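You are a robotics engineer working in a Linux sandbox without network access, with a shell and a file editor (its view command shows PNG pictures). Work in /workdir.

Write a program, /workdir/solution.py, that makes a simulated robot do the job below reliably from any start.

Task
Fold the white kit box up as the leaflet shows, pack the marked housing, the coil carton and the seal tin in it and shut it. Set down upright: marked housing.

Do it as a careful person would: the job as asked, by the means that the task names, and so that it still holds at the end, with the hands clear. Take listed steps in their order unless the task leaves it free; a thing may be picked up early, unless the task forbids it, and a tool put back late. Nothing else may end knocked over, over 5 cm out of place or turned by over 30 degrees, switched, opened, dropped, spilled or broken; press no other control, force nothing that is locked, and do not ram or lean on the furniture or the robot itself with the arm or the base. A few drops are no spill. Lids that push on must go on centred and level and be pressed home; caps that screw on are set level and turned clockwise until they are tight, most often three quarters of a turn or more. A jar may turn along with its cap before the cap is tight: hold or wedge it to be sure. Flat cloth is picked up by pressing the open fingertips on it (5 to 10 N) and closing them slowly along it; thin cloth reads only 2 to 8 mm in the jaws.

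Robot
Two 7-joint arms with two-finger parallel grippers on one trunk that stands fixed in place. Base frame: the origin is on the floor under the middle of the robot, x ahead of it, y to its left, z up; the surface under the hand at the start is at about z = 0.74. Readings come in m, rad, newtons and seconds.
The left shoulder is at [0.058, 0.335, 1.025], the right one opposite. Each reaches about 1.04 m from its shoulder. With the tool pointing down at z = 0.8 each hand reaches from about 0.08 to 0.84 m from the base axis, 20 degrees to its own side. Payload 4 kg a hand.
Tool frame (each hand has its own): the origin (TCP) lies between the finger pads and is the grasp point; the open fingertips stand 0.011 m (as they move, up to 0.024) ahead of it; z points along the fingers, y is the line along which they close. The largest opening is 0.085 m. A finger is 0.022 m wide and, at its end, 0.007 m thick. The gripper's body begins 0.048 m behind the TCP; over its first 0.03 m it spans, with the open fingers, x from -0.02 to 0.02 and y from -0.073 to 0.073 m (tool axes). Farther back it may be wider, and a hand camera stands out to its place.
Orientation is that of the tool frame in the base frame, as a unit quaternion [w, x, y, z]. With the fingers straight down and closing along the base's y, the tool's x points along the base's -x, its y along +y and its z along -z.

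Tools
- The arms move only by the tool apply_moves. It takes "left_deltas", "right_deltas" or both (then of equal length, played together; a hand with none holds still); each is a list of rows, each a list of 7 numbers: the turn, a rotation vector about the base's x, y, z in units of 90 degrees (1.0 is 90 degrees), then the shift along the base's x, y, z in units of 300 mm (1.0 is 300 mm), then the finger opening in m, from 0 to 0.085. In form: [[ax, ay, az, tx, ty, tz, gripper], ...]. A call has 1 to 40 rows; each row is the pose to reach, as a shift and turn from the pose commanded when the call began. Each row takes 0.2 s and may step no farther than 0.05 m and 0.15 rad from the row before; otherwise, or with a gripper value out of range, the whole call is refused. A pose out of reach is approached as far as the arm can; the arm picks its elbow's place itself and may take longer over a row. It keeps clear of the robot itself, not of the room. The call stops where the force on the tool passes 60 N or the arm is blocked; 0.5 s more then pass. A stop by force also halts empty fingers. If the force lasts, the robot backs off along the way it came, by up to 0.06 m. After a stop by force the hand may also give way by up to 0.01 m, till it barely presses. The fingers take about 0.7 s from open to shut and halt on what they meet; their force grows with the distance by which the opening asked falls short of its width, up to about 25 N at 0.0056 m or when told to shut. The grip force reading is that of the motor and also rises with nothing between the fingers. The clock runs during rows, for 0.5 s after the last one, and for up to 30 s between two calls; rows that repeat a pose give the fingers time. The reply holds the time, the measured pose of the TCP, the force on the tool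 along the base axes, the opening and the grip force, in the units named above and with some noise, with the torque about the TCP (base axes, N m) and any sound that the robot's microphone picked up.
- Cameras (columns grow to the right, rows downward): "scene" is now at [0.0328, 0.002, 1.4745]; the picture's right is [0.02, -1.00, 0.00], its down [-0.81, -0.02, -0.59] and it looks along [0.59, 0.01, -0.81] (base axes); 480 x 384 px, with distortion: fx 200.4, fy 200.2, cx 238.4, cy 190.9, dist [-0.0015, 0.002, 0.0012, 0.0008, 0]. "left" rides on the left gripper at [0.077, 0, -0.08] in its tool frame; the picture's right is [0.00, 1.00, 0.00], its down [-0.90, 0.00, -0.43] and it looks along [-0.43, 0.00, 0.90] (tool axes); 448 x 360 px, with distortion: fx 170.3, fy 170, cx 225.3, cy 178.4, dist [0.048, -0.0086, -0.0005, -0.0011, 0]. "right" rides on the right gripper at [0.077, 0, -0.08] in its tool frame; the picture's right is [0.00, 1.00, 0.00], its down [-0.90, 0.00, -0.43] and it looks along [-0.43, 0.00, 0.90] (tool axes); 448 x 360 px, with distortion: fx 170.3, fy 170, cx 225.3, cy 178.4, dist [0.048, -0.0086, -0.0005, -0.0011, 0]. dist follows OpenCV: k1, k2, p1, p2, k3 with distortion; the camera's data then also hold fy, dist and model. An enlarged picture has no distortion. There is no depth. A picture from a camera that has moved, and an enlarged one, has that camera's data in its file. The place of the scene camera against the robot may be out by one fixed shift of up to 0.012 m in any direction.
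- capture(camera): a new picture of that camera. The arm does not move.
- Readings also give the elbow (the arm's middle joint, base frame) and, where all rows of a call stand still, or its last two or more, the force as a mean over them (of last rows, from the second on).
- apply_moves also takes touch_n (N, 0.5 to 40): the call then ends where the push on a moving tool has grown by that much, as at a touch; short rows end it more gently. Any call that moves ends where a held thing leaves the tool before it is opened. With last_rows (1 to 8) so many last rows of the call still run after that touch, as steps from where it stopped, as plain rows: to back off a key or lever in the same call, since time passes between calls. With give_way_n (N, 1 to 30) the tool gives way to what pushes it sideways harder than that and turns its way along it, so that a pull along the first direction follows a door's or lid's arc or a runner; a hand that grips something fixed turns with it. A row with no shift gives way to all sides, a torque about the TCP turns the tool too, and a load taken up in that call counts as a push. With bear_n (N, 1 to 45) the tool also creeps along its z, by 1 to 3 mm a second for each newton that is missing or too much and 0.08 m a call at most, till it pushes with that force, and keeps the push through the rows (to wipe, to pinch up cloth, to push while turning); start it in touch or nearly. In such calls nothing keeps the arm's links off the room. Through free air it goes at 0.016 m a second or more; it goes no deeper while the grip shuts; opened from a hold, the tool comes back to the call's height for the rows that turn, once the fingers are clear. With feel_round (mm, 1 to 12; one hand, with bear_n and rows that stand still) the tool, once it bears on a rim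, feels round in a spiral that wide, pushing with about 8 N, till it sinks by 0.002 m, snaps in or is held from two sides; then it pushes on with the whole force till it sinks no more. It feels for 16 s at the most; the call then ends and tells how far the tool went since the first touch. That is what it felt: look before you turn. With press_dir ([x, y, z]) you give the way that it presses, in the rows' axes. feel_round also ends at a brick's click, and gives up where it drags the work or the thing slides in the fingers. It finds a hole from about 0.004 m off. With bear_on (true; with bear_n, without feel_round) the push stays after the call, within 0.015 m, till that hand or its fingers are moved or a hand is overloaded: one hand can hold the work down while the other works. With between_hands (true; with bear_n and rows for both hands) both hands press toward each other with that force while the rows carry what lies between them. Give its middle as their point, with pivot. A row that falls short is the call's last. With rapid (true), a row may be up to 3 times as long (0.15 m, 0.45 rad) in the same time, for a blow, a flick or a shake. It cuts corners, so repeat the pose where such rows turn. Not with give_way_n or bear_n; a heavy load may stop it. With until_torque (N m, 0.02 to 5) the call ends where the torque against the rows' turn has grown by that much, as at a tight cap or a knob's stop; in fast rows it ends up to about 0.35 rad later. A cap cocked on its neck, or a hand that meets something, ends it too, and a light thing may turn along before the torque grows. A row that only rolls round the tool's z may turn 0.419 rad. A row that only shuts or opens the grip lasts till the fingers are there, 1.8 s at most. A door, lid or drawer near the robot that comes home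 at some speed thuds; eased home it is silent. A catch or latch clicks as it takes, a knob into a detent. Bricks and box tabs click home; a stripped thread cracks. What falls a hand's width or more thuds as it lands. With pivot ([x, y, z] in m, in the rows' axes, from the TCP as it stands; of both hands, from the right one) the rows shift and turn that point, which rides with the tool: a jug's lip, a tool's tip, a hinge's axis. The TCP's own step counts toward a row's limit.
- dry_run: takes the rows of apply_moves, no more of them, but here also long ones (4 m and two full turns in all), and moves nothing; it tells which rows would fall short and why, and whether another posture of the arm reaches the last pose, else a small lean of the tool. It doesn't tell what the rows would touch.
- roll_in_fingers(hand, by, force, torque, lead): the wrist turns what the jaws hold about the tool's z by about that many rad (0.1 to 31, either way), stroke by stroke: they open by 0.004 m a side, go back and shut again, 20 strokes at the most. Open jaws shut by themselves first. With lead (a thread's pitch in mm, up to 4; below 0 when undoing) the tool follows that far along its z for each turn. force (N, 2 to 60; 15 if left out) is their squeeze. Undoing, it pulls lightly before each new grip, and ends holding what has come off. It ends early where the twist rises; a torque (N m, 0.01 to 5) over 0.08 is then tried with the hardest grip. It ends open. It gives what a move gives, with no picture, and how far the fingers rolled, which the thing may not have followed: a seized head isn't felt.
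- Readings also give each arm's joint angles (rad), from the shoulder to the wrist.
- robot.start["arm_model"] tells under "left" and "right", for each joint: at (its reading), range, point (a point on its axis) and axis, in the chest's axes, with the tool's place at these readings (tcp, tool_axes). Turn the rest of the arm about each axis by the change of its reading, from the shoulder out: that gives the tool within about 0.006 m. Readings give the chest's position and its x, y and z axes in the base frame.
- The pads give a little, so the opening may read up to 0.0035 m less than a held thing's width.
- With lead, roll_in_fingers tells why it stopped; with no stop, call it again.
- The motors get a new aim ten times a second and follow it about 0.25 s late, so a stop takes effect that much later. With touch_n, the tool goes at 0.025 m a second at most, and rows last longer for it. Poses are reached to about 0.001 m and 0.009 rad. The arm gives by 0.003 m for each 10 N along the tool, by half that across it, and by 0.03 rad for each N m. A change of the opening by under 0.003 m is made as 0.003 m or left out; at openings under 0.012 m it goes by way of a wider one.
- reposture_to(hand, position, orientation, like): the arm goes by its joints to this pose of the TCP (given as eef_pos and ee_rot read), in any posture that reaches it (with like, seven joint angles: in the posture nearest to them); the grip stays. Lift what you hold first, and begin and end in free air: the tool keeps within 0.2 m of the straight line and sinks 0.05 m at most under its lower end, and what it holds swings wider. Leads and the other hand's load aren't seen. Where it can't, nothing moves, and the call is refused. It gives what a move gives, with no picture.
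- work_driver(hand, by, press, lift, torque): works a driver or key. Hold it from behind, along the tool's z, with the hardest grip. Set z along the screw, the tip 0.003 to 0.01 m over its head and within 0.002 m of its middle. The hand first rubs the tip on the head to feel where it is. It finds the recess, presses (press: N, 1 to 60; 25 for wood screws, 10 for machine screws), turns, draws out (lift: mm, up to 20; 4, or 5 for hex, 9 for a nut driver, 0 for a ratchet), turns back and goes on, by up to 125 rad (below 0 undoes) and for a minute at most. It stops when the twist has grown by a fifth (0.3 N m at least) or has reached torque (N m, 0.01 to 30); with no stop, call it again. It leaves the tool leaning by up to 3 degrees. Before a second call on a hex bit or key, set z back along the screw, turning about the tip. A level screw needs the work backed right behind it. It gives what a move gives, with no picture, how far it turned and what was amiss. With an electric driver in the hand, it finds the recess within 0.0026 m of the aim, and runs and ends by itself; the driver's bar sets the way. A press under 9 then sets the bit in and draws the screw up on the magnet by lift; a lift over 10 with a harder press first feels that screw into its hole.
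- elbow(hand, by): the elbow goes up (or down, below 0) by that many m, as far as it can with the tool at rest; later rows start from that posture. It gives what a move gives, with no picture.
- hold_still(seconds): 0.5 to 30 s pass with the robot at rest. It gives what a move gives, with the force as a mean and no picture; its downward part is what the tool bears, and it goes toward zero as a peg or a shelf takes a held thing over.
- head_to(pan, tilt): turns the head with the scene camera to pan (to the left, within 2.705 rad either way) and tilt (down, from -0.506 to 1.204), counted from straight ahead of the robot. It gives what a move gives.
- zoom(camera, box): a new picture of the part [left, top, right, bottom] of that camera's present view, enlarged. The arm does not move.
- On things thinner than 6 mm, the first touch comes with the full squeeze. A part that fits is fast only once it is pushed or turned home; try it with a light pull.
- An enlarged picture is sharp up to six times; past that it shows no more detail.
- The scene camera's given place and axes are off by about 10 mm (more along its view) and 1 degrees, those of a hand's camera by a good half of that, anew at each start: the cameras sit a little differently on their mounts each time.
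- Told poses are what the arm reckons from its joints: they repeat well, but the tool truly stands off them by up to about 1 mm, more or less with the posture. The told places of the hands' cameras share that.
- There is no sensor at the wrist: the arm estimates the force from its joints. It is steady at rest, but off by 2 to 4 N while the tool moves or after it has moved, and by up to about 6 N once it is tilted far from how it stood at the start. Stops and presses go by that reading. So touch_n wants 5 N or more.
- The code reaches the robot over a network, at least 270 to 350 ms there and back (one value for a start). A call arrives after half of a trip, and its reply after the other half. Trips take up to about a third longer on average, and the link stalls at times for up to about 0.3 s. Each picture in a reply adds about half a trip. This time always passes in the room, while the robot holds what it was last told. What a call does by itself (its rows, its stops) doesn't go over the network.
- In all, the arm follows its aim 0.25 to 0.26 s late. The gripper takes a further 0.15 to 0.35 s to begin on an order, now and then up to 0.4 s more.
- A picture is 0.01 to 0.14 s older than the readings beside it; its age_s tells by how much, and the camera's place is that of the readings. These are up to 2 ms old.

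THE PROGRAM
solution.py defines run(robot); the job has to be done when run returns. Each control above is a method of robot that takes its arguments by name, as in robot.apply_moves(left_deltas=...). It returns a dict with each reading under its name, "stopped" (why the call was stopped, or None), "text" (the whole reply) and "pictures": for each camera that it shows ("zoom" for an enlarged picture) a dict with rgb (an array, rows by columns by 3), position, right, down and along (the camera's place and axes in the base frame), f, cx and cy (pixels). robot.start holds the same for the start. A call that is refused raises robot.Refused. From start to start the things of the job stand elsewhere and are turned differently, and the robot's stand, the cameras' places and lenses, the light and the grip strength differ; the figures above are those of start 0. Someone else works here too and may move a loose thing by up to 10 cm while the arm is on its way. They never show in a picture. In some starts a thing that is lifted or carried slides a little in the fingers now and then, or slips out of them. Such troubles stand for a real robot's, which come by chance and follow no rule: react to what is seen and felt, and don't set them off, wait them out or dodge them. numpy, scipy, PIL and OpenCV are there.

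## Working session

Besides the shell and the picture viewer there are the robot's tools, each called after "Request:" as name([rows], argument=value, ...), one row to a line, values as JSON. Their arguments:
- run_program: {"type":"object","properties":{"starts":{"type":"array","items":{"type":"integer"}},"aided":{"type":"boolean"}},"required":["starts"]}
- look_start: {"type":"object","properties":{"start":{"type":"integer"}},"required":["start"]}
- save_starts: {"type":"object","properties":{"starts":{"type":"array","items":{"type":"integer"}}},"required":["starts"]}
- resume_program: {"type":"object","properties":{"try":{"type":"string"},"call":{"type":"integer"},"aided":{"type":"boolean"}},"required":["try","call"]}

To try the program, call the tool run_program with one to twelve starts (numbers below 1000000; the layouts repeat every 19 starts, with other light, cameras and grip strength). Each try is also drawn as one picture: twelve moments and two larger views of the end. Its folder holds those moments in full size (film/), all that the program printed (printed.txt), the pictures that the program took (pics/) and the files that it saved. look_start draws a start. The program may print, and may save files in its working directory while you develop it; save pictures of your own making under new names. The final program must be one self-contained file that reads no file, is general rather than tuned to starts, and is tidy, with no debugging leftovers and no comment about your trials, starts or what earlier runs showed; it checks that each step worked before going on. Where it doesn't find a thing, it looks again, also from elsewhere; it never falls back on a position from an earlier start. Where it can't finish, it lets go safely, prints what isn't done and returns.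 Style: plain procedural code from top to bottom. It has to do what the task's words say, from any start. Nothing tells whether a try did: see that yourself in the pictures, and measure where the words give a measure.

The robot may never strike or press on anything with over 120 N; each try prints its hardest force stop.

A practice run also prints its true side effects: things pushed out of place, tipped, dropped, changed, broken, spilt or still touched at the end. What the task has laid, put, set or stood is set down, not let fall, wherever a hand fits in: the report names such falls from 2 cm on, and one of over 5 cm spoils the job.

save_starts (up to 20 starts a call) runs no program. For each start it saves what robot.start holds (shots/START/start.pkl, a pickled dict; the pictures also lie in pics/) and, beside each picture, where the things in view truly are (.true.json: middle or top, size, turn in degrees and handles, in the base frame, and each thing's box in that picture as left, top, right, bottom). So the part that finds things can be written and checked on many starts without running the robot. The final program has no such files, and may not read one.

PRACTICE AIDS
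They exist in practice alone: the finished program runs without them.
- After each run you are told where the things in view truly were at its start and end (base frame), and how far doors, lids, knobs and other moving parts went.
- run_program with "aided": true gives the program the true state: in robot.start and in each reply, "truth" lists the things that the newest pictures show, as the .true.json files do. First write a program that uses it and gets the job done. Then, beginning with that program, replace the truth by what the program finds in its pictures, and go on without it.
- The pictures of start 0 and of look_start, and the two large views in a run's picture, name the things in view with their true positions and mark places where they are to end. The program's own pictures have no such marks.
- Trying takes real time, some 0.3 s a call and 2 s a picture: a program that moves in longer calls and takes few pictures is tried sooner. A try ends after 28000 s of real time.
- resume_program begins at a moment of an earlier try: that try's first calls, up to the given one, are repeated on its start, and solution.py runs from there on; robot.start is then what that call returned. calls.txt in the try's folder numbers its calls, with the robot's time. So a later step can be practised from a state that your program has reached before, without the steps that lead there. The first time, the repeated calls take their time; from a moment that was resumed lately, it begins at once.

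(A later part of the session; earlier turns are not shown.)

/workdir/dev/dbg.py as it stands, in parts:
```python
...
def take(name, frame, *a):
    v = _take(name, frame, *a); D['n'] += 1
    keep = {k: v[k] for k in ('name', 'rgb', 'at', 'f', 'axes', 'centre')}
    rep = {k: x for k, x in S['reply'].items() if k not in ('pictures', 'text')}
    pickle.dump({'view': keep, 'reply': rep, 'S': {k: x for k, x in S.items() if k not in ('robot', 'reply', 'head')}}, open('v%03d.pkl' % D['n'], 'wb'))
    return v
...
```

```bash
cd /workdir; cat dev/p3_layout.py dev/p4_fold.py
```

```text
# ---------------------------------------------------------------- laying the blank out

def working_room():
    """Box-frame points that cover the blank and the room round it that the fingers need."""
    zones = ((152, -125, 260), (90, -160, -125), (30, -225, -160))
    return np.array([(x, y, 0) for half, low, high in zones for x in np.linspace(-half, half, half // 10)
                     for y in np.linspace(low, high, (high - low) // 20 + 2)])


def distances(taken):
    """For each cell of GRID, how far it is to the nearest one that is taken."""
    return 4 * cv2.distanceTransform((~taken).astype(np.uint8), cv2.DIST_L2, 5)


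def survey(view):
    """The table's near edge, and maps of the distance to the leaflet and to the items."""
    blank = cv2.dilate(from_above(view, drawn(view, S['place'], S['folds'])), np.ones((5, 5))) > 0.2
    white = (from_above(view, view['clear'] * view['white']) > 0.7) & ~blank & (GRID[..., 0] > S['place'][0])
    leaflet = cv2.morphologyEx(white.astype(np.uint8), cv2.MORPH_OPEN, np.ones((5, 5))) > 0
    items = np.zeros_like(leaflet)
    for name, size in ITEMS.items():
        at = spot(view, name)
        if at is not None:
            items |= np.linalg.norm(GRID - at, axis=2) < size[0] / 2 + 3
    image = from_above(view, view['image'])
    top = cv2.morphologyEx(((image[..., 0] > 1.2 * image[..., 2]) | blank).astype(np.uint8), cv2.MORPH_OPEN, np.ones((9, 9)))
    ahead = np.abs(GRID[0, :, 1] - 170) < 200
    return np.median(GRID[top[:, ahead].argmax(0), 0, 0]) + 8, distances(leaflet), distances(items)


def room_at(room, points):
    cells = np.clip(np.round((points[..., :2] - GRID[0, 0]) / 4).astype(int), 0, np.array(room.shape) - 1)
    return room[cells[..., 0], cells[..., 1]]


def plan_slide(view):
    """Places of the blank along a way to where both hands can work on it, squared up with its lid to the left."""
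    edge, to_leaflet, to_items = survey(view)
    zone, outline = working_room(), np.concatenate([under for under, _ in folded({}).values()])

    def awkwardness(goal):
        room = min(room_at(to_items, zone + goal).min(), room_at(to_leaflet, zone + goal).min() - 12)
        stretch = np.linalg.norm((goal - SHOULDER['right'])[:2]) - 695
        return (max(0, 16 - room) ** 2 + 3 * max(0, edge + 145 - goal[0]) + 2 * max(0, stretch)
                + 0.2 * abs(goal[0] - 460) + 0.25 * abs(goal[1] - 140))

    goal = min((vec(x, y, 0) for x in range(320, 561, 5) for y in range(110, 251, 5)), key=awkwardness)
    yaw, middle = wrap(S['place'][2]), vec(*BLANK_MIDDLE, 0)

    def way(via):
        knots = np.array([(*to_base(middle)[:2], yaw), (*via, yaw), (*via, 0), goal + middle])
        legs = np.concatenate([np.linspace(a, b, 13)[1:] for a, b in zip(knots, knots[1:])])
        c, s = cs(legs[:, 2])
        return legs - np.c_[c * middle[0] - s * middle[1], s * middle[0] + c * middle[1], 0 * c]

    def risk(places):
        turns = Rot.from_euler('z', places[:, 2], degrees=True).as_matrix()
        points = outline @ turns.transpose(0, 2, 1) + places[:, None]
        room = np.minimum(room_at(np.minimum(to_leaflet, to_items), points), points[..., 0] - 125).min(1)
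        lengths = np.linalg.norm(np.diff(np.r_[[(*S['place'][:2], yaw)], places], axis=0) * (1, 1, 3), axis=1)
        return (lengths * (1 + (np.maximum(0, 25 - room) / 5) ** 2)).sum()

    return min((way((x, y)) for x in np.arange(edge + 130, 620, 15) for y in range(60, 381, 15)), key=risk)


def slide_blank(places):
    """Takes the blank along a way by the left hand's open fingertips, pressed on a side panel.

    There they stand close to the corners that the panel rests on, so that the blank also turns with them.
    """
    start = vec(*S['place'][:2], wrap(S['place'][2]))
    places = places[np.abs(places[:, 2] - start[2]) <= 48]
    midway = (start[2] + places[-1, 2]) / 2
    side, hand_yaw = -np.sign(cs(midway)[0]), 180 * (midway < -2)
    if min(np.linalg.norm(to_base(vec(108 * side, 0, 0), place)[:2] - SHOULDER['left'][:2]) for place in [start, *places]) < 250:
        side = -side

    def on_side(place, height):
        return base_pose(to_base(vec(108 * side, 0, height), place), down(place[2] + hand_yaw), 85)

    move(left=[on_side(start, 120), on_side(start, 20)])
    if not move(left=on_side(start, -20), touch=8):
        raise Snag('the table was not felt')
    S['table'] = tips('left')[2] - CARD - 1
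    move(left=[on_side(place, -2) for place in [start, *places, places[-1]]] + [on_side(places[-1], 15)], step=18)


def lay_out():
    """Squares the flat blank up in front of the robot and calibrates the cameras on it."""
    park()
    S['place'] = search_table(table_view(), range(-180, 180, 10))
    calibrate({'left': [(-70, 0, 170, 20), (20, 0, 170, 140)]})
    for stroke in range(16):
        places = plan_slide(find_box(range(-180, 180, 10)))
        log('plan', S['place'], places[[11, 35]].ravel(), S['table'])
        if stroke and np.linalg.norm(places[-1, :2] - S['place'][:2]) < 12 and abs(wrap(S['place'][2])) < 4:
            break
        slide_blank(places)
        park()
    else:
        raise Snag('the blank does not go where it is pushed')
    S['place'][2] = wrap(S['place'][2])
    calibrate({'left': [(-70, 100, 170, 10), (-50, -60, 90, 10), (50, 20, 170, 165)],
               'right': [(-60, -110, 140, -10), (-50, -70, 60, -10), (0, -80, 120, -90), (40, -110, 120, -170)]})


# ---------------------------------------------------------------- folding

def fold(name):
    return S['folds'].get(name, 0)


def front(wall, top, inner):
    return {'front wall': wall, 'wall top': top, 'inner wall': inner}


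def aside(hand):
    """The way up and out of the head's view of the box."""
    where = (0, 300, 110) if hand == 'left' else (0, -230, 100)
    return way_back(hand, pose(where, down(10 * SIDE[hand]), S[hand][2]), 75)


def press(hand, x, y, turn, force=29, height=CARD):
    """Brings the shut fingers down on the box and leaves them pushing."""
    def at(z):
        return pose((x, y, height + z), turn)

    move(**{hand: [raised(hand, 75), at(80 - height / 2), at(30), at(6)]})
    free = bearing(hand)
    move(**{hand: [at(1), at(-3), at(-7), at(-7)]})
    push = bearing(hand) - free
    if push < 4:
        raise Snag('the %s hand does not feel the box' % hand)
    stiffness = np.clip(push / max(to_box(tips(hand))[2] - height + 7, 1), 1.1, 3.5)
    move(step=5, **{hand: [at(-7 - np.clip((force - push) / stiffness, -5, 17))] * 2})
    look()
    state('press f0 %.0f k %.1f' % (free, stiffness))


def break_crease(finger, width, outward, lean, low):
    """Lifts a flat panel off the table: a left fingertip presses against its free edge and carries it up by friction."""
    def arc(angle):
        return finger(width * cs(angle)[0] - 12, low + width * cs(angle)[1], lean)

    held = S['right']
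    move(left=[raised('left', 75), finger(width + 7, 80, lean), finger(width + 7, 12, lean)])
    move(step=6, left=[finger(width + 6, low, lean)] * 2)
    move(step=4, left=[arc(0)] * 2, right=shifted('right', 6.6 * vec(*cs(outward), 0))); state('push')
    move(step=6, left=[arc(angle) for angle in np.linspace(5, 43, 8)]); state('arc')
    move(step=10, left=[finger(width + 7, width * cs(43)[1] - 3, lean), finger(width + 7, 4, lean)], right=held)


def raise_panel(name, finger, width, outward, most, dwell, enough, leans, low=-2):
    """Folds a panel over by its outer face, holds it there so that the crease takes a set, and lets it come back.

    leans are the hand's for lifting the panel off the table, at the start of the fold and at its end.
    """
    def arc(angle):
        c, s = cs(angle)
        return finger((width - 9.5) * c + 1.5 * s, 1.5 + (width - 9.5) * s - 1.5 * c, np.interp(angle, (45, 95), leans[1:]))

    if fold(name) < 10:
        break_crease(finger, width, outward, leans[0], low)
        angle_of(name, 15)
    else:
        move(left=[raised('left', 75), finger(width + 7, 80, leans[1]), finger(width + 7, 4, leans[1])])
    move(step=12, left=[finger(width, 3, leans[1])] + [arc(angle) for angle in np.linspace(15, most, 12)]); state('over')
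    wait(dwell)
    move(step=20, left=[arc(angle) for angle in np.linspace(most, 0.47 * most, 5)[1:]])
    move(left=aside('left'))
    if angle_of(name, 0.58 * most) < enough:
        raise Snag('a panel of the box does not stay up')


def edge_of_fingers(crease, sx, y):
    """Poses for the shut fingers' narrow side, so far out from a crease along y and so high.

    A lean is outward; below 0 it is away from the other hand instead.
    """
    def finger(out, z, lean):
        turn = down(0, lean, 90 - 90 * sx) if lean > 0 else down(0, -lean, 90)
        return pose((sx * (crease + out), y, z), turn, 0, (11 * sx, 0, 0))
    return finger


def outer_finger(x, crease, sy, gap):
    """Poses for the pad of the open hand's outer finger, so far out from a crease along x and so high."""
    def finger(out, z, lean):
        return pose((x, crease + sy * out, z), down(0, lean, 90 * sy), gap, (0, sy * gap / 2, 0))
    return finger


def raise_sides():
    press('right', 0, -42, down(0, 35, -90))
    for sx in (-1, 1):
        if fold(('side', sx)) < 70:
            raise_panel(('side', sx), edge_of_fingers(81.5, sx, 25), 41.8, 90 - 90 * sx, 145, 8, 72, (0, 8, 0))


def turn_ear(hand, sx, sy):
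    """The shut fingers sweep an ear round its upright crease."""
    def at(angle, z=10):
        c, s = cs(angle)
        point = vec(sx * 84, sy * 58.3) + 36 * vec(-sx * s, sy * c) + (1.5 + 11 * abs(c) + 8 * abs(s)) * vec(sx * c, sy * s)
        return pose((*point, z), down(0, 12, 90 * sy))

    if fold(('ear', sx, sy)) > 72:
        return
    move(**{hand: [raised(hand, 75), at(-25, 80), at(-25)]})
    move(step=15, **{hand: [at(angle) for angle in np.linspace(0, 155, 11)]}); state('ear over')
    wait(3)
    move(step=25, **{hand: [at(angle) for angle in np.linspace(155, 75, 4)[1:]] + [at(75, 75)]})
    move(**{hand: aside(hand)})
    if angle_of(('ear', sx, sy), 88) < 72:
        raise Snag('an ear does not stay in')


def turn_back_ears_in():
    if bearing('right') < 15:
        press('right', 0, -42, down(0, 35, -90))
    for sx in (1, -1):
        turn_ear('left', sx, 1)
    move(right=aside('right'))


def turn_front_ears_in():
    press('left', 0, 42, down(0, 35, 90))
    for sx in (1, -1):
        turn_ear('right', sx, -1)


def raise_front():
    """Curls the front's last panel up by its free edge, then lifts the front wall by it."""
    finger, width = outer_finger(0, -61.5, -1, 60), 89.5

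    def arc(angle):
        return finger(width * cs(angle)[0] - 10, width * cs(angle)[1], 12)

    if bearing('left') < 15:
        press('left', 0, 42, down(0, 35, 90))
    if fold('inner wall') < 20:
        held = S['left']
        move(right=[raised('right', 75), finger(width + 9, 70, 12), finger(width + 9, 12, 12)])
        move(step=6, right=[finger(width + 7, 0, 12)] * 2)
        move(step=4, right=[arc(0)] * 2, left=shifted('left', (0, -5.5, 0))); state('front push')
        move(step=6, right=[arc(angle) for angle in range(3, 19, 3)]
             + [finger(*at) for at in ((68, 33, 14), (60, 37, 16), (50, 40, 18), (44, 40, 20))]); state('front curl')
        move(step=20, right=[finger(70, 35, 25), finger(110, 25, 35)], left=held)
        look(front(1, 8, 38), front(0, 4, 20), front(0, 0, 0))
        if fold('wall top') + fold('inner wall') < 24:
            raise Snag('the front does not come off the table')
    move(right=[raised('right', 40), finger(110, 25, 35)])
    move(step=20, right=finger(80, 7, 40))
    move(step=8, right=[finger(56, 7, 40)] + [finger(52 * cs(angle)[0] + 1, 52 * cs(angle)[1], 40 - angle / 9)
                                              for angle in (12, 20, 28, 36, 44, 52, 60, 70, 80, 90)]); state('front up')
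    wait(2)
    move(step=20, right=[finger(20, 50, 30), finger(50, 48, 30), finger(110, 52, 35), finger(150, 35, 38)])
    look(front(30, 4, 28), front(15, 4, 28), front(1, 8, 38))
    if fold('front wall') < 15:
        raise Snag('the front wall does not stay up')


def roll_over():
    """The right hand's fingers roll the front over the ears and pinch it shut; the left hand presses its tabs home."""
    def inner(x, out, z, gap):
        return pose((x, -61.5 - out, z), down(0, 38, -90), gap, (0, gap / 2, 0))

    def outer(out, z, lean, gap):
        return pose((-45, -61.5 - out, z), down(0, lean, -90), gap, (0, -gap / 2, 0))

    def pinch(z, gap=0):
        return pose((-45, -58.1, z), down(), gap)

    def on_top(z):
        return pose((52, -58, z), down(0, 40, 90))

    if bearing('left') < 15:
        press('left', 0, 42, down(0, 35, 90))
    move(right=[raised('right', 50), inner(0, 100, 75, 60), inner(0, 96, 48, 60)])
    move(step=8, right=[inner(0, out, z, 60) for out, z in ((60, 50), (40, 56), (20, 60), (5, 61), (-10, 61))]); state('roll')
    look(front(87, 11, 45), front(35, 4, 28))
    if fold('front wall') < 70:
        raise Snag('the front wall does not come up')
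    move(right=[inner(0, -10, 61, gap) for gap in (55, 50, 45, 42)])
    move(step=10, right=inner(-45, -10, 61, 42)); state('narrow')
    move(step=5, right=outer(4.5, 36, 38, 42)); state('upright')
    for out, z, lean, gap in ((4, 33, 25, 40), (3.5, 29, 12, 36), (3, 24, 0, 31), (2.5, 17, 0, 23), (2, 12, 0, 16), (1.5, 9, 0, 9)):
        move(step=5, right=[outer(out, z, lean, S['right'][2])] + [outer(out, z, lean, gap)] * 2); state('down %d' % z)
    S['heard'] = ''
    move(right=[pinch(9)] * 4); state('pinch')
    move(right=[pinch(z) for z in (4, 4, 4, -2, -2, -2, -8, -8, -8)]); state('drag')
    move(left=[raised('left', 40), pose((50, 20, 75), down(0, 40, 90)), on_top(68), on_top(52)])
    for z in range(44, 15, -6):
        move(step=4, left=[on_top(z)] * 2); state('top %d' % z)
        if bearing('left') > (28 if S['heard'].count('click') > 1 else 42):
            break
    move(right=[pinch(8)] * 2 + [pinch(8, 30)] * 4)
    move(step=15, right=pinch(75, 30)); state('open')
    move(right=aside('right'))
    move(left=aside('left'))
    S['folds'].update({name: 89 for name in PANELS if name[0] == 'side' or name[0] == 'ear' and name[2] < 0})
    look(front(90, 85, 95), front(70, 45, 95), front(52, 30, 70), front(45, 10, 45), front(30, 4, 28))
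    if fold('front wall') < 80:
        S['folds'].update({name: 78 for name in PANELS if name[0] == 'side'})
        raise Snag('the tabs do not click home')
    S['folds'].update(front(90, 85, 95))


def raise_wings():
    press('right', 0, 126, down(0, 35, -90))
    for sx in (-1, 1):
        if fold(('wing', sx)) < 91:
            raise_panel(('wing', sx), edge_of_fingers(77.3, sx, 182), 34, 90 - 90 * sx, 168, 6, 91, (0, 8, -10), -1 - sx)


def raise_flap():
    press('right', -25, 158, down(0, 35, -90))
    raise_panel('flap', outer_finger(20, 217.8, 1, 24), 34, 90, 108, 3, 45, (12, 22, 22), 0)
    move(right=aside('right'))
    park()
```

```bash
cd /workdir; cat dev/p5_pack.py dev/p6_lid.py dev/p9_run.py; cat dev/sum.sh dev/vw.py
```

```text
# ---------------------------------------------------------------- packing

# For each item: its width between the fingers, the hand's yaw against its length, and the fingertips' height on it.
GRIPS = {'marked housing': (28, 0, 7), 'coil carton': (50, 90, 11), 'seal tin': (48, 0, 7)}
# Its place in the box, and the hand's yaws that suit there.
SPOTS = {'marked housing': (-6, 3, [-90]), 'coil carton': (-46, 4, [0, -180]), 'seal tin': (40, 4, [0])}
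CARRY = 52  # a carried item's height over the table: just clear of the walls


def azimuth(at):
    return np.degrees(np.arctan2(at[1] - SHOULDER['right'][1], at[0] - SHOULDER['right'][0]))


def over(at, yaw, height, gap, lean=0):
    """The right hand's pose over a place, leaning back as far as its reach asks."""
    stretch = np.hypot(at[0] - SHOULDER['right'][0], at[1] - SHOULDER['right'][1]) - 700
    turn = down(yaw, max(lean, stretch / 5), azimuth(at) + 180)
    return base_pose((*at[:2], S['table'] + height), turn, gap)


def grip_yaw(name, place):
    """The yaw that the right hand grips an item with: the way round that its wrist can take."""
    most = azimuth(place) - 10
    return most if name == 'seal tin' else most - (most - place[2] - GRIPS[name][1]) % 180


def hover(at, yaw, height):
    """Takes the open right hand over a place, turning it the way round that its wrist can take."""
    lifted, goal = raised('right', height), over(at, yaw, height, 85)
    x, y, _ = lifted[1].apply([0, 1, 0])
    turn = yaw + 90 - np.degrees(np.arctan2(y, x))
    move(right=[lifted, ((lifted[0] + goal[0]) / 2, about_z(turn / 2) * lifted[1], 85), goal])


def find_item(name):
    """Roughly where an item stands: seen by the head, or else by the right hand from over the table."""
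    for _ in range(2):
        at = spot(table_view(), name)
        if at is not None:
            return at
        park()
    for station in ((330, -130), (560, -130), S['place'][:2]):
        hover(station, azimuth(station) - 40, 160)
        at = spot(take('right', (0, 0, 448, 360), False), name)
        if at is not None:
            return at
    raise Snag('the %s is not to be seen' % name)


def hand_view():
    return take('right', (56, 45, 392, 315), False)


def sight(name, at, yaw, floor):
    """An item's place, measured from above. Where glare hides a part of it, the hand looks from other sides."""
    most = azimuth(at) - 10
    for aside_by in (0, 60, 120):
        hover(at, most - (most - yaw + aside_by) % 180, 75)
        view = hand_view()
        place = fit_item(view, name, floor); item_log('sight', name, place)
        if place is not None:
            return place
        seen = spot(view, name)
        at = at if seen is None else seen
    raise Snag('the %s is not to be seen whole' % name)


def in_box(at):
    x, y, _ = to_box((*at[:2], 0))
    return abs(x) < 70 and -44 < y < 48


def check_grip(name):
    if not -6 < measured('right')[2] - GRIPS[name][0] < 3:
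        raise Snag('the %s is not in the fingers' % name)


def pick_up(name):
    """Takes an item with the right hand and lifts it. Returns the yaw that it is gripped with."""
    width, _, height = GRIPS[name]
    place = vec(*find_item(name), 0)
    floor, opening = (CARD, width + 10) if in_box(place) else (0, width + 18)
    for _ in range(4):
        before, place = place, sight(name, place, grip_yaw(name, place), floor)
        yaw = grip_yaw(name, place)
        if np.linalg.norm(place[:2] - before[:2]) < 6 and abs(yaw - grip_yaw(name, before)) < 10:
            break

    def at(z, gap=width - 12):
        return over(place, yaw, z + height, gap, 10 * (name == 'seal tin'))

    hover(place, yaw, 75)
    move(right=[at(60, opening)] + [at(45, opening)] * 2)
    if move(right=at(floor, opening), touch=9):
        raise Snag('the fingers come down on something')
    S['held'] = name, at
    move(right=[at(floor)] * 6); item_log('grip', name)
    check_grip(name)
    move(step=15, right=at(CARRY)); item_log('lift', name)
    check_grip(name)
    return yaw


def set_down(name, at):
    """Carries the held item to a place, lowers it until it stands and lets go. at gives the hand's pose for its height."""
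    move(step=25, right=at(CARRY)); item_log('carried', name)
    check_grip(name)
    touched = move(right=at(-5), touch=6); item_log('down', name)
    check_grip(name)
    if not touched or S['right'][0][2] - at(0)[0][2] > 17:
        raise Snag('the %s does not come to stand' % name)
    move(right=[(*S['right'][:2], GRIPS[name][0] + 6)] * 5)
    S['held'] = None
    move(step=15, right=raised('right', 75)); item_log('released', name)


def upright(view):
    """Does the housing show its yellow cap on its top?"""
    red, green, blue = np.moveaxis(view['image'], 2, 0)
    body = cv2.morphologyEx(item_colour(view, 'marked housing'), cv2.MORPH_OPEN, np.ones((5, 5)))
    if not body.any():
        return False
    body = cv2.fillConvexPoly(body, cv2.convexHull(cv2.findNonZero(body)), 1) > 0
    cap = (green > 2 * blue) & (green > 0.65 * red) & (red > 0.4); log('  cap', (cap & body).sum() / body.sum())
    return (cap & body).sum() > 0.05 * body.sum()


def clear_room():
    """Moves items that lie where the fingers will work to a free part of the table."""
    zone = to_base(working_room())[:, :2]
    for name, size in ITEMS.items():
        view = table_view()
        at = spot(view, name)
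        if at is None or np.linalg.norm(zone - at, axis=1).min() > size[0] / 2:
            continue
        hue = from_above(view, cv2.GaussianBlur(view['image'], (0, 0), 1)) / view['wood']
        bare = (hue.max(2) < 1.17 * hue.min(2)) & (hue[..., 1] < 1.5) & (from_above(view, view['clear']) > 0.5)
        room = np.minimum(distances(~bare), np.min([np.linalg.norm(GRID - point, axis=2) for point in zone], 0))
        reach = np.linalg.norm(GRID - SHOULDER['right'][:2], axis=2)
        cost = np.linalg.norm(GRID - at, axis=2) + 20 * np.maximum(0, 70 - room) + 20 * np.maximum(0, np.abs(reach - 480) - 180)
        free = GRID[np.unravel_index(cost.argmin(), cost.shape)]; log('  clearing', name, at, free)
        park()
        yaw = pick_up(name)
        turn = about_z(min(0, azimuth(free) - 10 - yaw)) * S['right'][1]
        set_down(name, lambda z: base_pose((*free, S['table'] + GRIPS[name][2] + z), turn, GRIPS[name][0] - 12))
        park()


def pack(name):
    """Puts an item in its place in the box."""
    x, y, yaws = SPOTS[name]
    yaw = pick_up(name)
    turn = about_z(min(yaws, key=lambda goal: abs(goal - yaw)) - yaw) * S['right'][1]

    def at(z):
        return pose((x, y, GRIPS[name][2] + z), turn, GRIPS[name][0] - 12)

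    move(step=25, right=at(CARRY))
    look()
    set_down(name, at)
    if name == 'marked housing' and not upright(hand_view()):
        raise Snag('the housing does not stand upright')
    park()
    look()
    at = find_item(name); log('  packed', to_box((*at, 0))[:2])
    if not in_box(at):
        raise Snag('the %s is not in the box' % name)


# ---------------------------------------------------------------- shutting the lid

def lid(back, top, flap):
    return {'back wall': back, 'lid': top, 'flap': flap}


def on_lid(back, top, along):
    """A point (y, z) of the lid's outer face, so far from its crease, for the angles of the back wall and the lid."""
    return vec(61.5, 1.5) + 43.1 * vec(*cs(back)) + along * vec(*cs(back + top)) + 1.5 * vec(*cs(back + top - 90))


def leading_finger(point, lean=50, gap=0):
    return pose((0, *point), down(0, lean, 90), gap, (0, -gap / 2 - 7, 0))


def raise_lid():
    """With the right hand holding the front wall down, the left lifts the lid by its end, gets under it and stands it up."""
    finger, length = outer_finger(0, 61.5, 1, 60), 157.8

    def arc(angle):
        return finger(length * cs(angle)[0] - 7 - angle / 5, 4.5 + length * cs(angle)[1], 33)

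    # The right wrist winds the long way round, to where its camera is out of the lid's way.
    move(right=[raised('right', 110)] + [pose((0, -170, 110), down(yaw)) for yaw in (-90, -180, -270)])
    look()
    press('right', 0, -61, down(90, 22, -90), 26, 47)
    if fold('back wall') < 20:
        move(left=[raised('left', 90), finger(length + 35, 90, 33), finger(length + 35, 20, 33)])
        move(step=20, left=[finger(length + 22, 6, 33)] + [finger(length + 5, 4.5, 33)] * 2)
        move(step=4, left=[arc(0)] * 2); state('lid push')
        move(step=8, left=[arc(angle) for angle in (2, 4, 7, 10, 14, 18, 23)]); state('lid arc')
        wait(2)
        move(step=20, left=[finger(length + 5, 55, 33), finger(length + 40, 50, 33), finger(length + 60, 110, 45)]); state('lid rel')
    move(left=[raised('left', 110)] + [leading_finger(point) for point in ((288, 110), (288, 60), (258, 16))])
    move(step=12, left=leading_finger((209.5, 15))); state('lid under')
    move(step=12, left=[leading_finger(on_lid(back, 25, 104) - (0, 9 * (back < 50))) for back in (5, 10, 20, 30, 45, 60, 75, 92)])
    state('lid up')
    wait(3)
    S['folds'].update({name: 90 for name in PANELS if name[0] == 'ear'})
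    look(lid(91, 27, fold('flap')), lid(5, 0, fold('flap')))
    if fold('back wall') < 70:
        raise Snag('the lid does not come up')


def shut_lid():
    """The left hand spans the back wall and the lid and lowers the lid, while the right tucks its flap in."""
    def lowered(top, lean=None):
        y, z = on_lid(91, top - 1, 72)
        return pose((0, y, z), down(0, lean or np.degrees(np.arccos((64.5 - y) / 80)), 90), 80, (0, -40, 0))

    def tucking(y, z, lean=10):
        return pose((0, y, z), down(90, lean, -90), 0, (-11, 0, 0))

    raise_lid()
    move(step=12, left=leading_finger(on_lid(92, 28, 72), 45))
    move(left=[leading_finger(on_lid(92, 28, 72), 45, gap) for gap in (14, 26, 38, 50, 60, 70, 80, 80)]); state('opened')
    move(step=8, left=[lowered(36, 50), lowered(45, 48), lowered(52, 44)]); state('lid 52')
    move(step=10, right=[tucking(-50, 62, 22)] * 2)
    move(step=20, right=tucking(-85, 64, 12))
    move(step=6, left=[lowered(58, 40), lowered(65)]); state('lid low')
    move(step=4, right=[tucking(y, z) for y, z in ((-72, 62), (-64, 55), (-56, 51), (-46, 50))]); state('flap in')
    move(step=4, left=[lowered(72), lowered(79)]); state('flap down')
    move(step=15, right=[tucking(-60, 52), tucking(-100, 70)]); state('flap left')
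    for top in (85, 90, 94):
        move(step=4, left=lowered(top)); state('home %d' % top)
        if bearing('left') > 20:
            break
    wait(5)
    move(step=4, left=[shifted('left', (0, 3, 4)), shifted('left', (0, 6, 12))])
    move(step=20, left=shifted('left', (0, 30, 70)))
    park()
    look(lid(90, 90, 88), lid(88, 80, 95), lid(80, 68, 70), lid(56, 48, 58)); state('shut')
    if abs(fold('back wall') + fold('lid') - 180) > 6:
        raise Snag('the lid does not stay shut')


# ---------------------------------------------------------------- the job

def begin(robot):
    S.clear()
    S.update(robot=robot, reply=robot.start, heard='', held=None, table=740.0, folds={}, colours={},
             error={name: np.zeros(7) for name in ('scene', *HANDS)})
    for hand in HANDS:
        S[hand] = measured(hand)


def let_go():
    """Puts a held item back where it stood, and takes both hands off the box and away."""
    if S['held'] and measured('right')[2] > GRIPS[S['held'][0]][0] - 6:
        try:
            move(right=raised('right', CARRY))
            set_down(*S['held'])
        except Snag:
            move(right=shifted('right', (0, 0, -CARRY - 10)), touch=6, roughly=True)
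    S['held'] = None
    for hand in HANDS:
        point, turn, gap = measured(hand)
        if gap > S[hand][2] + 3:
            move(**{hand: [(point, turn, min(85, gap + 12))] * 4}, roughly=True)
        if tips(hand)[2] < S['table'] + 150:
            move(step=15, **{hand: (point - turn.apply([0, 0, 25]), turn, S[hand][2])}, roughly=True)
    park()


def take_stock():
    """After a snag: finds the box again and makes room round it."""
    find_box(S['place'][2] + np.arange(-40, 41, 10))
    look()
    if fold('front wall') < 80:
        clear_room()


STEPS = [('get ready', get_ready), ('lay the blank out', lay_out), ('make room', clear_room),
         ('raise the sides', raise_sides), ('turn the back ears in', turn_back_ears_in),
         ('turn the front ears in', turn_front_ears_in), ('raise the front wall', raise_front),
         ('roll the front wall over', roll_over), ('raise the wings', raise_wings), ('raise the flap', raise_flap),
         *[('pack the ' + name, pack, name) for name in ITEMS], ('shut the lid', shut_lid)]


def run(robot):
    begin(robot)
    for number, (what, step, *arguments) in enumerate(STEPS):
        if skip(what): continue
        for attempt in range(5):
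            try:
                if attempt:
                    let_go()
                if attempt and number > 1:
                    take_stock()
                step(*arguments)
                break
            except (Snag, robot.Refused) as snag:
                print('Could not %s: %s.' % (what, snag)); log('SNAG', what, str(snag)[:150])
        else:
            print('Not done: ' + ', '.join(what for what, *_ in STEPS[number:]) + '.')
            try:
                let_go()
            except (Snag, robot.Refused) as snag:
                print('The hands are not clear: %s.' % snag)
            return
    print('The box is folded, packed and shut.')
#!/bin/bash
cd /workdir; n=${1:-$(ls -d runs/* | sort | tail -1 | cut -c6-8)}; date
for d in runs/${n}_*; do echo "== ${d#*_}: $(tail -1 $d/log.txt) | $(tail -1 $d/printed.txt | cut -c1-60)"; grep -E "SNAG|ERR|out of reach|clearing" $d/log.txt | cut -c1-170 | uniq -c; done
import sys,time,glob; sys.path.insert(0,'/workdir/dev')
from full import *
COL={}
def load(f,card=True):
    d=pickle.load(open(f,'rb')); S.clear(); S.update(d['S']); S['reply']=d['reply']; v=d['view']
    S.setdefault('colours',COL)
    return worked_up(v,card)
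def show(v,place=None,folds=None):
    a=(255*np.clip(v['image'][...,::-1]*0.85,0,1)).astype('uint8')
    b=np.dstack([v['white'],v['white'],drawn(v,place,folds or {}) if place is not None else v['white']]); b=(255*b*(0.4+0.6*v['clear'][...,None])).astype('uint8')
    e=cv2.Canny((v['clear']*255).astype('uint8'),50,100)>0; a[e]=(0,255,0)
    return cv2.resize(np.hstack([a,b]),(960,384))
def sheet(I,c=2):
    while len(I)%c: I.append(I[0]*0)
    cv2.imwrite('/workdir/pics/a.png',np.vstack([np.hstack(I[i:i+c]) for i in range(0,len(I),c)]))
def files(run,start='*'): return sorted(glob.glob('/workdir/runs/%03d_start%s/v*.pkl'%(run,start)))
```

```bash
cd /workdir; sed -i "s/for k, x in S.items() if k not in ('robot', 'reply', 'head')}}/for k, x in S.items() if k not in ('robot', 'reply', 'head', 'held')}}/" dev/dbg.py; cut -c1-230 runs/046_start39/log.txt | sed -n '/RAISE THE SIDES/,/PACK THE/p'
```

```text
RAISE THE SIDES
  look v21 moved 1.1 q0.99 s0.77 err -0.1,0.2,-0.0
  press f0 -1 k 1.8 t163 LFe=1 off -0.1,0.2,-0.0 | L -50,292,251 F-1,2,-1 g85 R 0,-42,5 F-2,-5,27 g0
  push t172 LFe=1 off 1.6,0.9,-0.3 | L -133,27,1 F-20,1,14 g0 R 2,-41,5 F7,-2,24 g0
  arc t174 Ls=34 LFe=1 off 5.6,1.2,-2.3 | L -121,30,26 F-16,4,6 g0 R 4,-41,5 F9,-1,21 g0
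  look v22 moved 5.7 q0.99 s0.21 err -0.1,0.7,0.2 Ls=13(12)
  over t181 Ls=138 LFe=-5 LBe=-5 off 2.0,2.0,-0.6 | L -68,26,24 F-7,2,8 g0 R 1,-40,5 F3,-1,22 g0
  look v23 moved 3.3 q0.98 s0.73 err -0.7,0.4,0.2 Ls=83(83)
  push t204 Ls=83 off -2.2,1.1,1.1 | L 133,27,2 F12,2,-1 g0 R -2,-41,5 F-5,-1,24 g0
  arc t206 Ls=83 Rs=45 off -2.9,0.8,1.3 | L 121,28,32 F11,4,5 g0 R -2,-41,5 F-6,-2,25 g0
  look v24 moved 2.2 q0.98 s0.64 err -0.8,0.4,0.1 Rs=19(19)
  over t213 Ls=83 Rs=135 RFe=-1 RBe=-1 off -0.8,0.4,0.1 | L 71,25,25 F5,2,5 g0 R -1,-41,5 F1,1,22 g0
  look v25 moved 0.3 q0.98 s0.73 err -0.6,0.5,-0.1 Rs=81(80)
TURN THE BACK EARS IN
  ear over t236 Ls=83 Rs=77 RFe=-1 RBe=156 off -0.6,0.5,-0.1 | L 56,32,10 F-1,2,1 g0 R -1,-41,5 F1,1,22 g0
  look v26 moved 0.1 q0.98 s0.73 err -0.5,0.5,-0.1 RBe=89(90)
  ear over t251 Ls=80 Rs=77 RFe=-1 LBe=153 RBe=90 off -0.5,0.5,-0.1 | L -54,32,11 F1,3,-1 g0 R -1,-41,5 F2,1,22 g0
  look v27 moved 0.1 q0.98 s0.73 err -0.4,0.5,-0.0 LBe=88(88)
TURN THE FRONT EARS IN
  look v28 moved 2.8 q0.98 s0.71 err -0.7,0.3,0.3
  press f0 -1 k 2.4 t270 Ls=79 Rs=77 RFe=-1 LBe=88 RBe=90 off -0.7,0.3,0.3 | L 3,45,5 F-4,3,26 g0 R 2,-227,101 F1,-0,-1 g0
  ear over t278 Ls=79 Rs=75 RFe=156 LBe=88 RBe=90 off -0.1,0.1,0.3 | L 3,45,5 F-3,3,26 g0 R 56,-32,11 F0,1,-2 g0
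  look v29 moved 0.6 q0.97 s0.71 err -0.6,0.2,0.2 RFe=91(90)
  ear over t294 Ls=81 Rs=75 LFe=152 RFe=90 LBe=88 RBe=90 off -0.3,-0.0,0.2 | L 3,45,5 F-2,2,26 g0 R -54,-32,11 F1,1,-3 g0
  look v30 moved 0.1 q0.97 s0.72 err -0.2,0.1,0.3 LFe=89(87)
RAISE THE FRONT WALL
  front push t310 Ls=80 Rs=75 LFe=87 RFe=90 LBe=88 RBe=90 off -0.2,0.1,0.3 | L 3,45,5 F-2,10,27 g0 R 1,-121,7 F-1,-12,4 g63
  front curl t314 Ls=80 Rs=75 LFe=87 RFe=90 LBe=88 RBe=90 F=4 T=19 I=73 off -0.2,0.1,0.3 | L 4,44,5 F-2,10,27 g0 R 1,-79,51 F0,-3,1 g61
  look v31 moved 0.8 q0.97 s0.62 err -1.0,0.0,0.1 F=-3(1) T=11(8) I=36(35)
  front up t323 Ls=80 Rs=75 LFe=88 RFe=90 LBe=88 RBe=90 F=85 T=11 I=40 B=1 off -0.8,0.0,0.2 | L 3,44,5 F-0,2,25 g0 R 0,-37,69 F1,-1,1 g60
  look v32 moved 0.4 q0.96 s0.68 err -1.2,0.1,0.3 F=46(46) T=17(8) I=24(35)
ROLL THE FRONT WALL OVER
  roll t335 Ls=80 Rs=75 LFe=90 RFe=91 LBe=88 RBe=90 F=90 T=10 I=41 B=1 off -1.2,0.1,0.3 | L 3,44,5 F-0,2,25 g0 R 0,-75,43 F1,1,-2 g60
  look v33 moved 0.7 q0.94 s0.58 err -1.5,-0.6,0.2 F=89(90) T=14(10) I=43(41)
  narrow t339 Ls=80 Rs=75 LFe=88 RFe=90 LBe=88 RBe=90 F=83 T=13 I=52 B=1 off -1.5,-0.6,0.2 | L 3,43,5 F0,1,26 g0 R -43,-69,49 F5,2,0 g42
  upright t341 Ls=80 Rs=76 LFe=96 RFe=94 LBe=88 RBe=90 F=91 T=14 I=54 B=1 off -1.5,-0.6,0.2 | L 3,43,5 F0,1,25 g0 R -44,-50,50 F2,0,2 g42
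  down 33 t342 Ls=80 Rs=76 LFe=94 RFe=93 LBe=88 RBe=90 F=91 T=14 I=74 B=1 off -1.5,-0.6,0.2 | L 3,43,5 F0,1,25 g0 R -44,-48,44 F1,1,4 g39
  down 29 t344 Ls=80 Rs=79 LFe=93 RFe=92 LBe=88 RBe=90 F=91 T=14 I=89 B=1 off -1.5,-0.6,0.2 | L 3,43,5 F0,1,25 g0 R -44,-47,40 F0,-2,10 g34
   STOP stopped in row 4 (right hand): the held thing left the tool; the comma
  down 24 t350 Ls=83 Rs=83 LFe=91 RFe=91 LBe=88 RBe=90 F=91 T=20 I=109 off -1.1,-0.5,0.2 | L 3,44,5 F2,3,30 g0 R -44,-48,28 F0,0,7 g32
  down 17 t352 Ls=84 Rs=84 LFe=90 RFe=90 LBe=88 RBe=90 F=90 T=26 I=117 off -0.9,-0.5,0.2 | L 3,44,5 F2,3,30 g0 R -44,-51,24 F-0,-1,11 g27
  down 12 t354 Ls=86 Rs=86 LFe=90 RFe=90 LBe=88 RBe=90 F=90 T=34 I=120 off -0.9,-0.5,0.2 | L 3,44,5 F2,3,30 g0 R -44,-53,20 F-1,-0,11 g21
  down 9 t356 Ls=87 Rs=87 LFe=90 RFe=90 LBe=88 RBe=90 F=91 T=52 I=122 off -0.9,-0.5,0.2 | L 3,44,5 F2,4,31 g0 R -44,-58,13 F1,-0,8 g12
  pinch t358 Ls=87 Rs=87 LFe=90 RFe=90 LBe=88 RBe=90 F=91 T=58 I=121 off -0.7,-0.5,0.1 | L 3,44,5 F2,3,30 g0 R -44,-59,12 F-0,-2,6 g9
  drag t361 Ls=88 Rs=88 LFe=90 RFe=90 LBe=88 RBe=90 F=91 T=60 I=119 off -0.7,-0.5,-0.4 | L 3,44,5 F2,4,30 g0 R -43,-59,8 F-4,-11,30 g9
  top 44 t364 Ls=88 Rs=88 LFe=90 RFe=90 LBe=88 RBe=90 F=90 T=63 I=117 off -0.0,3.0,-0.5 | L 53,-59,50 F-1,1,15 g0 R -43,-56,8 F-2,-5,26 g9
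  top 38 t366 Ls=88 Rs=88 LFe=90 RFe=90 LBe=88 RBe=90 F=90 T=70 I=110 off -0.0,3.0,-0.5 | L 53,-59,49 F-3,3,25 g0 R -43,-56,7 F-2,-5,24 g9
   KEY heard click, click
  top 32 t367 Ls=89 Rs=89 LFe=90 RFe=90 LBe=88 RBe=90 F=90 T=80 I=101 off -0.0,3.0,-0.5 | L 53,-59,48 F-4,6,36 g0 R -43,-56,6 F-2,-4,22 g9
  open t372 Ls=89 Rs=89 LFe=90 RFe=90 LBe=88 RBe=90 F=89 T=81 I=98 B=-1 off 0.1,2.0,0.0 | L 54,-62,48 F-3,3,35 g0 R -45,-58,74 F1,1,-1 g30
  look v34 moved 4.0 q0.93 s1.00 err -0.8,-0.2,0.1 F=91(89) T=90(81) I=96(98)
RAISE THE WINGS
  look v35 moved 3.5 q0.93 s0.70 err -1.1,-0.5,0.0
  press f0 -1 k 1.5 t387 Ls=89 Rs=89 LBe=88 RBe=90 T=80 I=98 off -1.1,-0.5,0.0 | L -1,291,109 F-0,1,0 g0 R 0,126,4 F-3,-6,24 g0
  push t394 Ls=89 Rs=89 LBe=88 RBe=90 T=80 I=98 off -1.2,0.0,-0.1 | L -122,181,1 F-19,1,16 g0 R 1,127,4 F5,-1,22 g0
  arc t396 Ls=89 Rs=89 LBe=88 RBe=90 T=80 I=98 Lw=1 off -0.7,0.4,-1.8 | L -101,181,22 F-1,1,-1 g0 R 4,127,4 F8,0,20 g0
  look v36 moved 1.3 q0.92 s0.51 err -0.9,-0.9,-0.1 Lw=1(1)
  over t404 Ls=89 Rs=89 LBe=88 RBe=90 T=80 I=98 Lw=1 off 0.7,-0.4,-1.2 | L -65,181,6 F1,1,0 g0 R 4,126,5 F5,1,20 g0
  look v37 moved 1.9 q0.92 s0.70 err -1.1,-0.1,0.2 Lw=-0(1)
SNAG raise the wings a panel of the box does not stay up
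  look v39 moved 1.4 q0.93 s1.00 err -0.7,-0.2,0.1
  look v40 moved 3.6 q0.93 s0.69 err -1.0,-0.4,-0.1
  press f0 -2 k 1.5 t435 Ls=89 Rs=89 LBe=88 RBe=90 T=80 I=98 Lw=1 off -1.0,-0.4,-0.1 | L -84,279,249 F1,2,-1 g85 R -0,126,4 F-2,-7,24 g0
  push t442 Ls=89 Rs=89 LBe=88 RBe=90 T=80 I=98 Lw=1 off -0.5,-0.3,-0.1 | L -122,182,1 F-20,1,14 g0 R 0,126,4 F5,-3,21 g0
  arc t445 Ls=89 Rs=89 LBe=88 RBe=90 T=80 I=98 Lw=36 off 0.1,0.3,-1.1 | L -112,184,21 F-15,6,5 g0 R 3,127,5 F8,-2,19 g0
  look v41 moved 1.8 q0.92 s0.51 err -0.7,-1.2,0.0 Lw=14(13)
  over t452 Ls=89 Rs=89 LBe=88 RBe=90 T=80 I=98 Lw=170 off 0.0,0.3,-1.0 | L -65,182,8 F-2,1,4 g0 R 3,127,4 F4,-2,20 g0
  look v42 moved 1.0 q0.92 s0.68 err -0.7,-0.4,0.2 Lw=102(101)
  push t470 Ls=89 Rs=89 LBe=88 RBe=90 T=80 I=98 Lw=101 off -1.6,-0.4,0.5 | L 120,183,1 F14,3,3 g0 R -3,126,4 F-1,-3,21 g0
  arc t472 Ls=89 Rs=89 LBe=88 RBe=90 T=80 I=98 Lw=101 Rw=43 off -1.8,0.1,1.2 | L 109,184,25 F11,4,4 g0 R -4,127,4 F-2,-3,21 g0
  look v43 moved 1.1 q0.92 s0.63 err -0.9,-0.6,-0.0 Rw=14(18)
  over t479 Ls=89 Rs=89 LBe=88 RBe=90 T=80 I=98 Lw=101 Rw=168 off -1.2,-0.2,0.2 | L 66,182,9 F3,2,2 g0 R -1,126,4 F3,-2,20 g0
  look v44 moved 0.7 q0.92 s0.67 err -1.2,-0.8,-0.1 Rw=102(100)
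RAISE THE FLAP
  look v45 moved 0.5 q0.90 s0.54 err -1.1,-0.7,-0.1
  press f0 -1 k 1.1 t497 Ls=89 Rs=89 LBe=88 RBe=90 T=80 I=98 Lw=101 Rw=100 off -1.1,-0.7,-0.1 | L 4,298,109 F-0,1,0 g0 R -22,162,4 F-4,-8,27 g0
  push t504 Ls=89 Rs=89 LBe=88 RBe=90 T=80 I=99 Lw=101 Rw=100 off -0.6,2.0,-0.3 | L 21,240,5 F0,18,5 g27 R -21,165,4 F-5,-16,30 g0
  arc t506 Ls=89 Rs=89 LBe=88 RBe=90 T=80 I=99 Fl=44 Lw=101 Rw=100 off -0.8,1.9,-0.3 | L 21,230,29 F-2,17,8 g26 R -21,165,4 F-5,-16,30 g0
  look v46 moved 3.3 q0.89 s0.46 err -1.3,-1.3,-0.1 Fl=7(16)
  over t513 Ls=89 Rs=89 LBe=88 RBe=90 T=80 I=99 Fl=96 Lw=101 Rw=100 off -1.3,-1.3,-0.1 | L 21,203,29 F0,6,-0 g25 R -23,162,4 F-3,-3,26 g0
  look v47 moved 0.0 q0.91 s0.54 err -1.3,-1.3,-0.2 Fl=62(54)
PACK THE MARKED HOUSING
```

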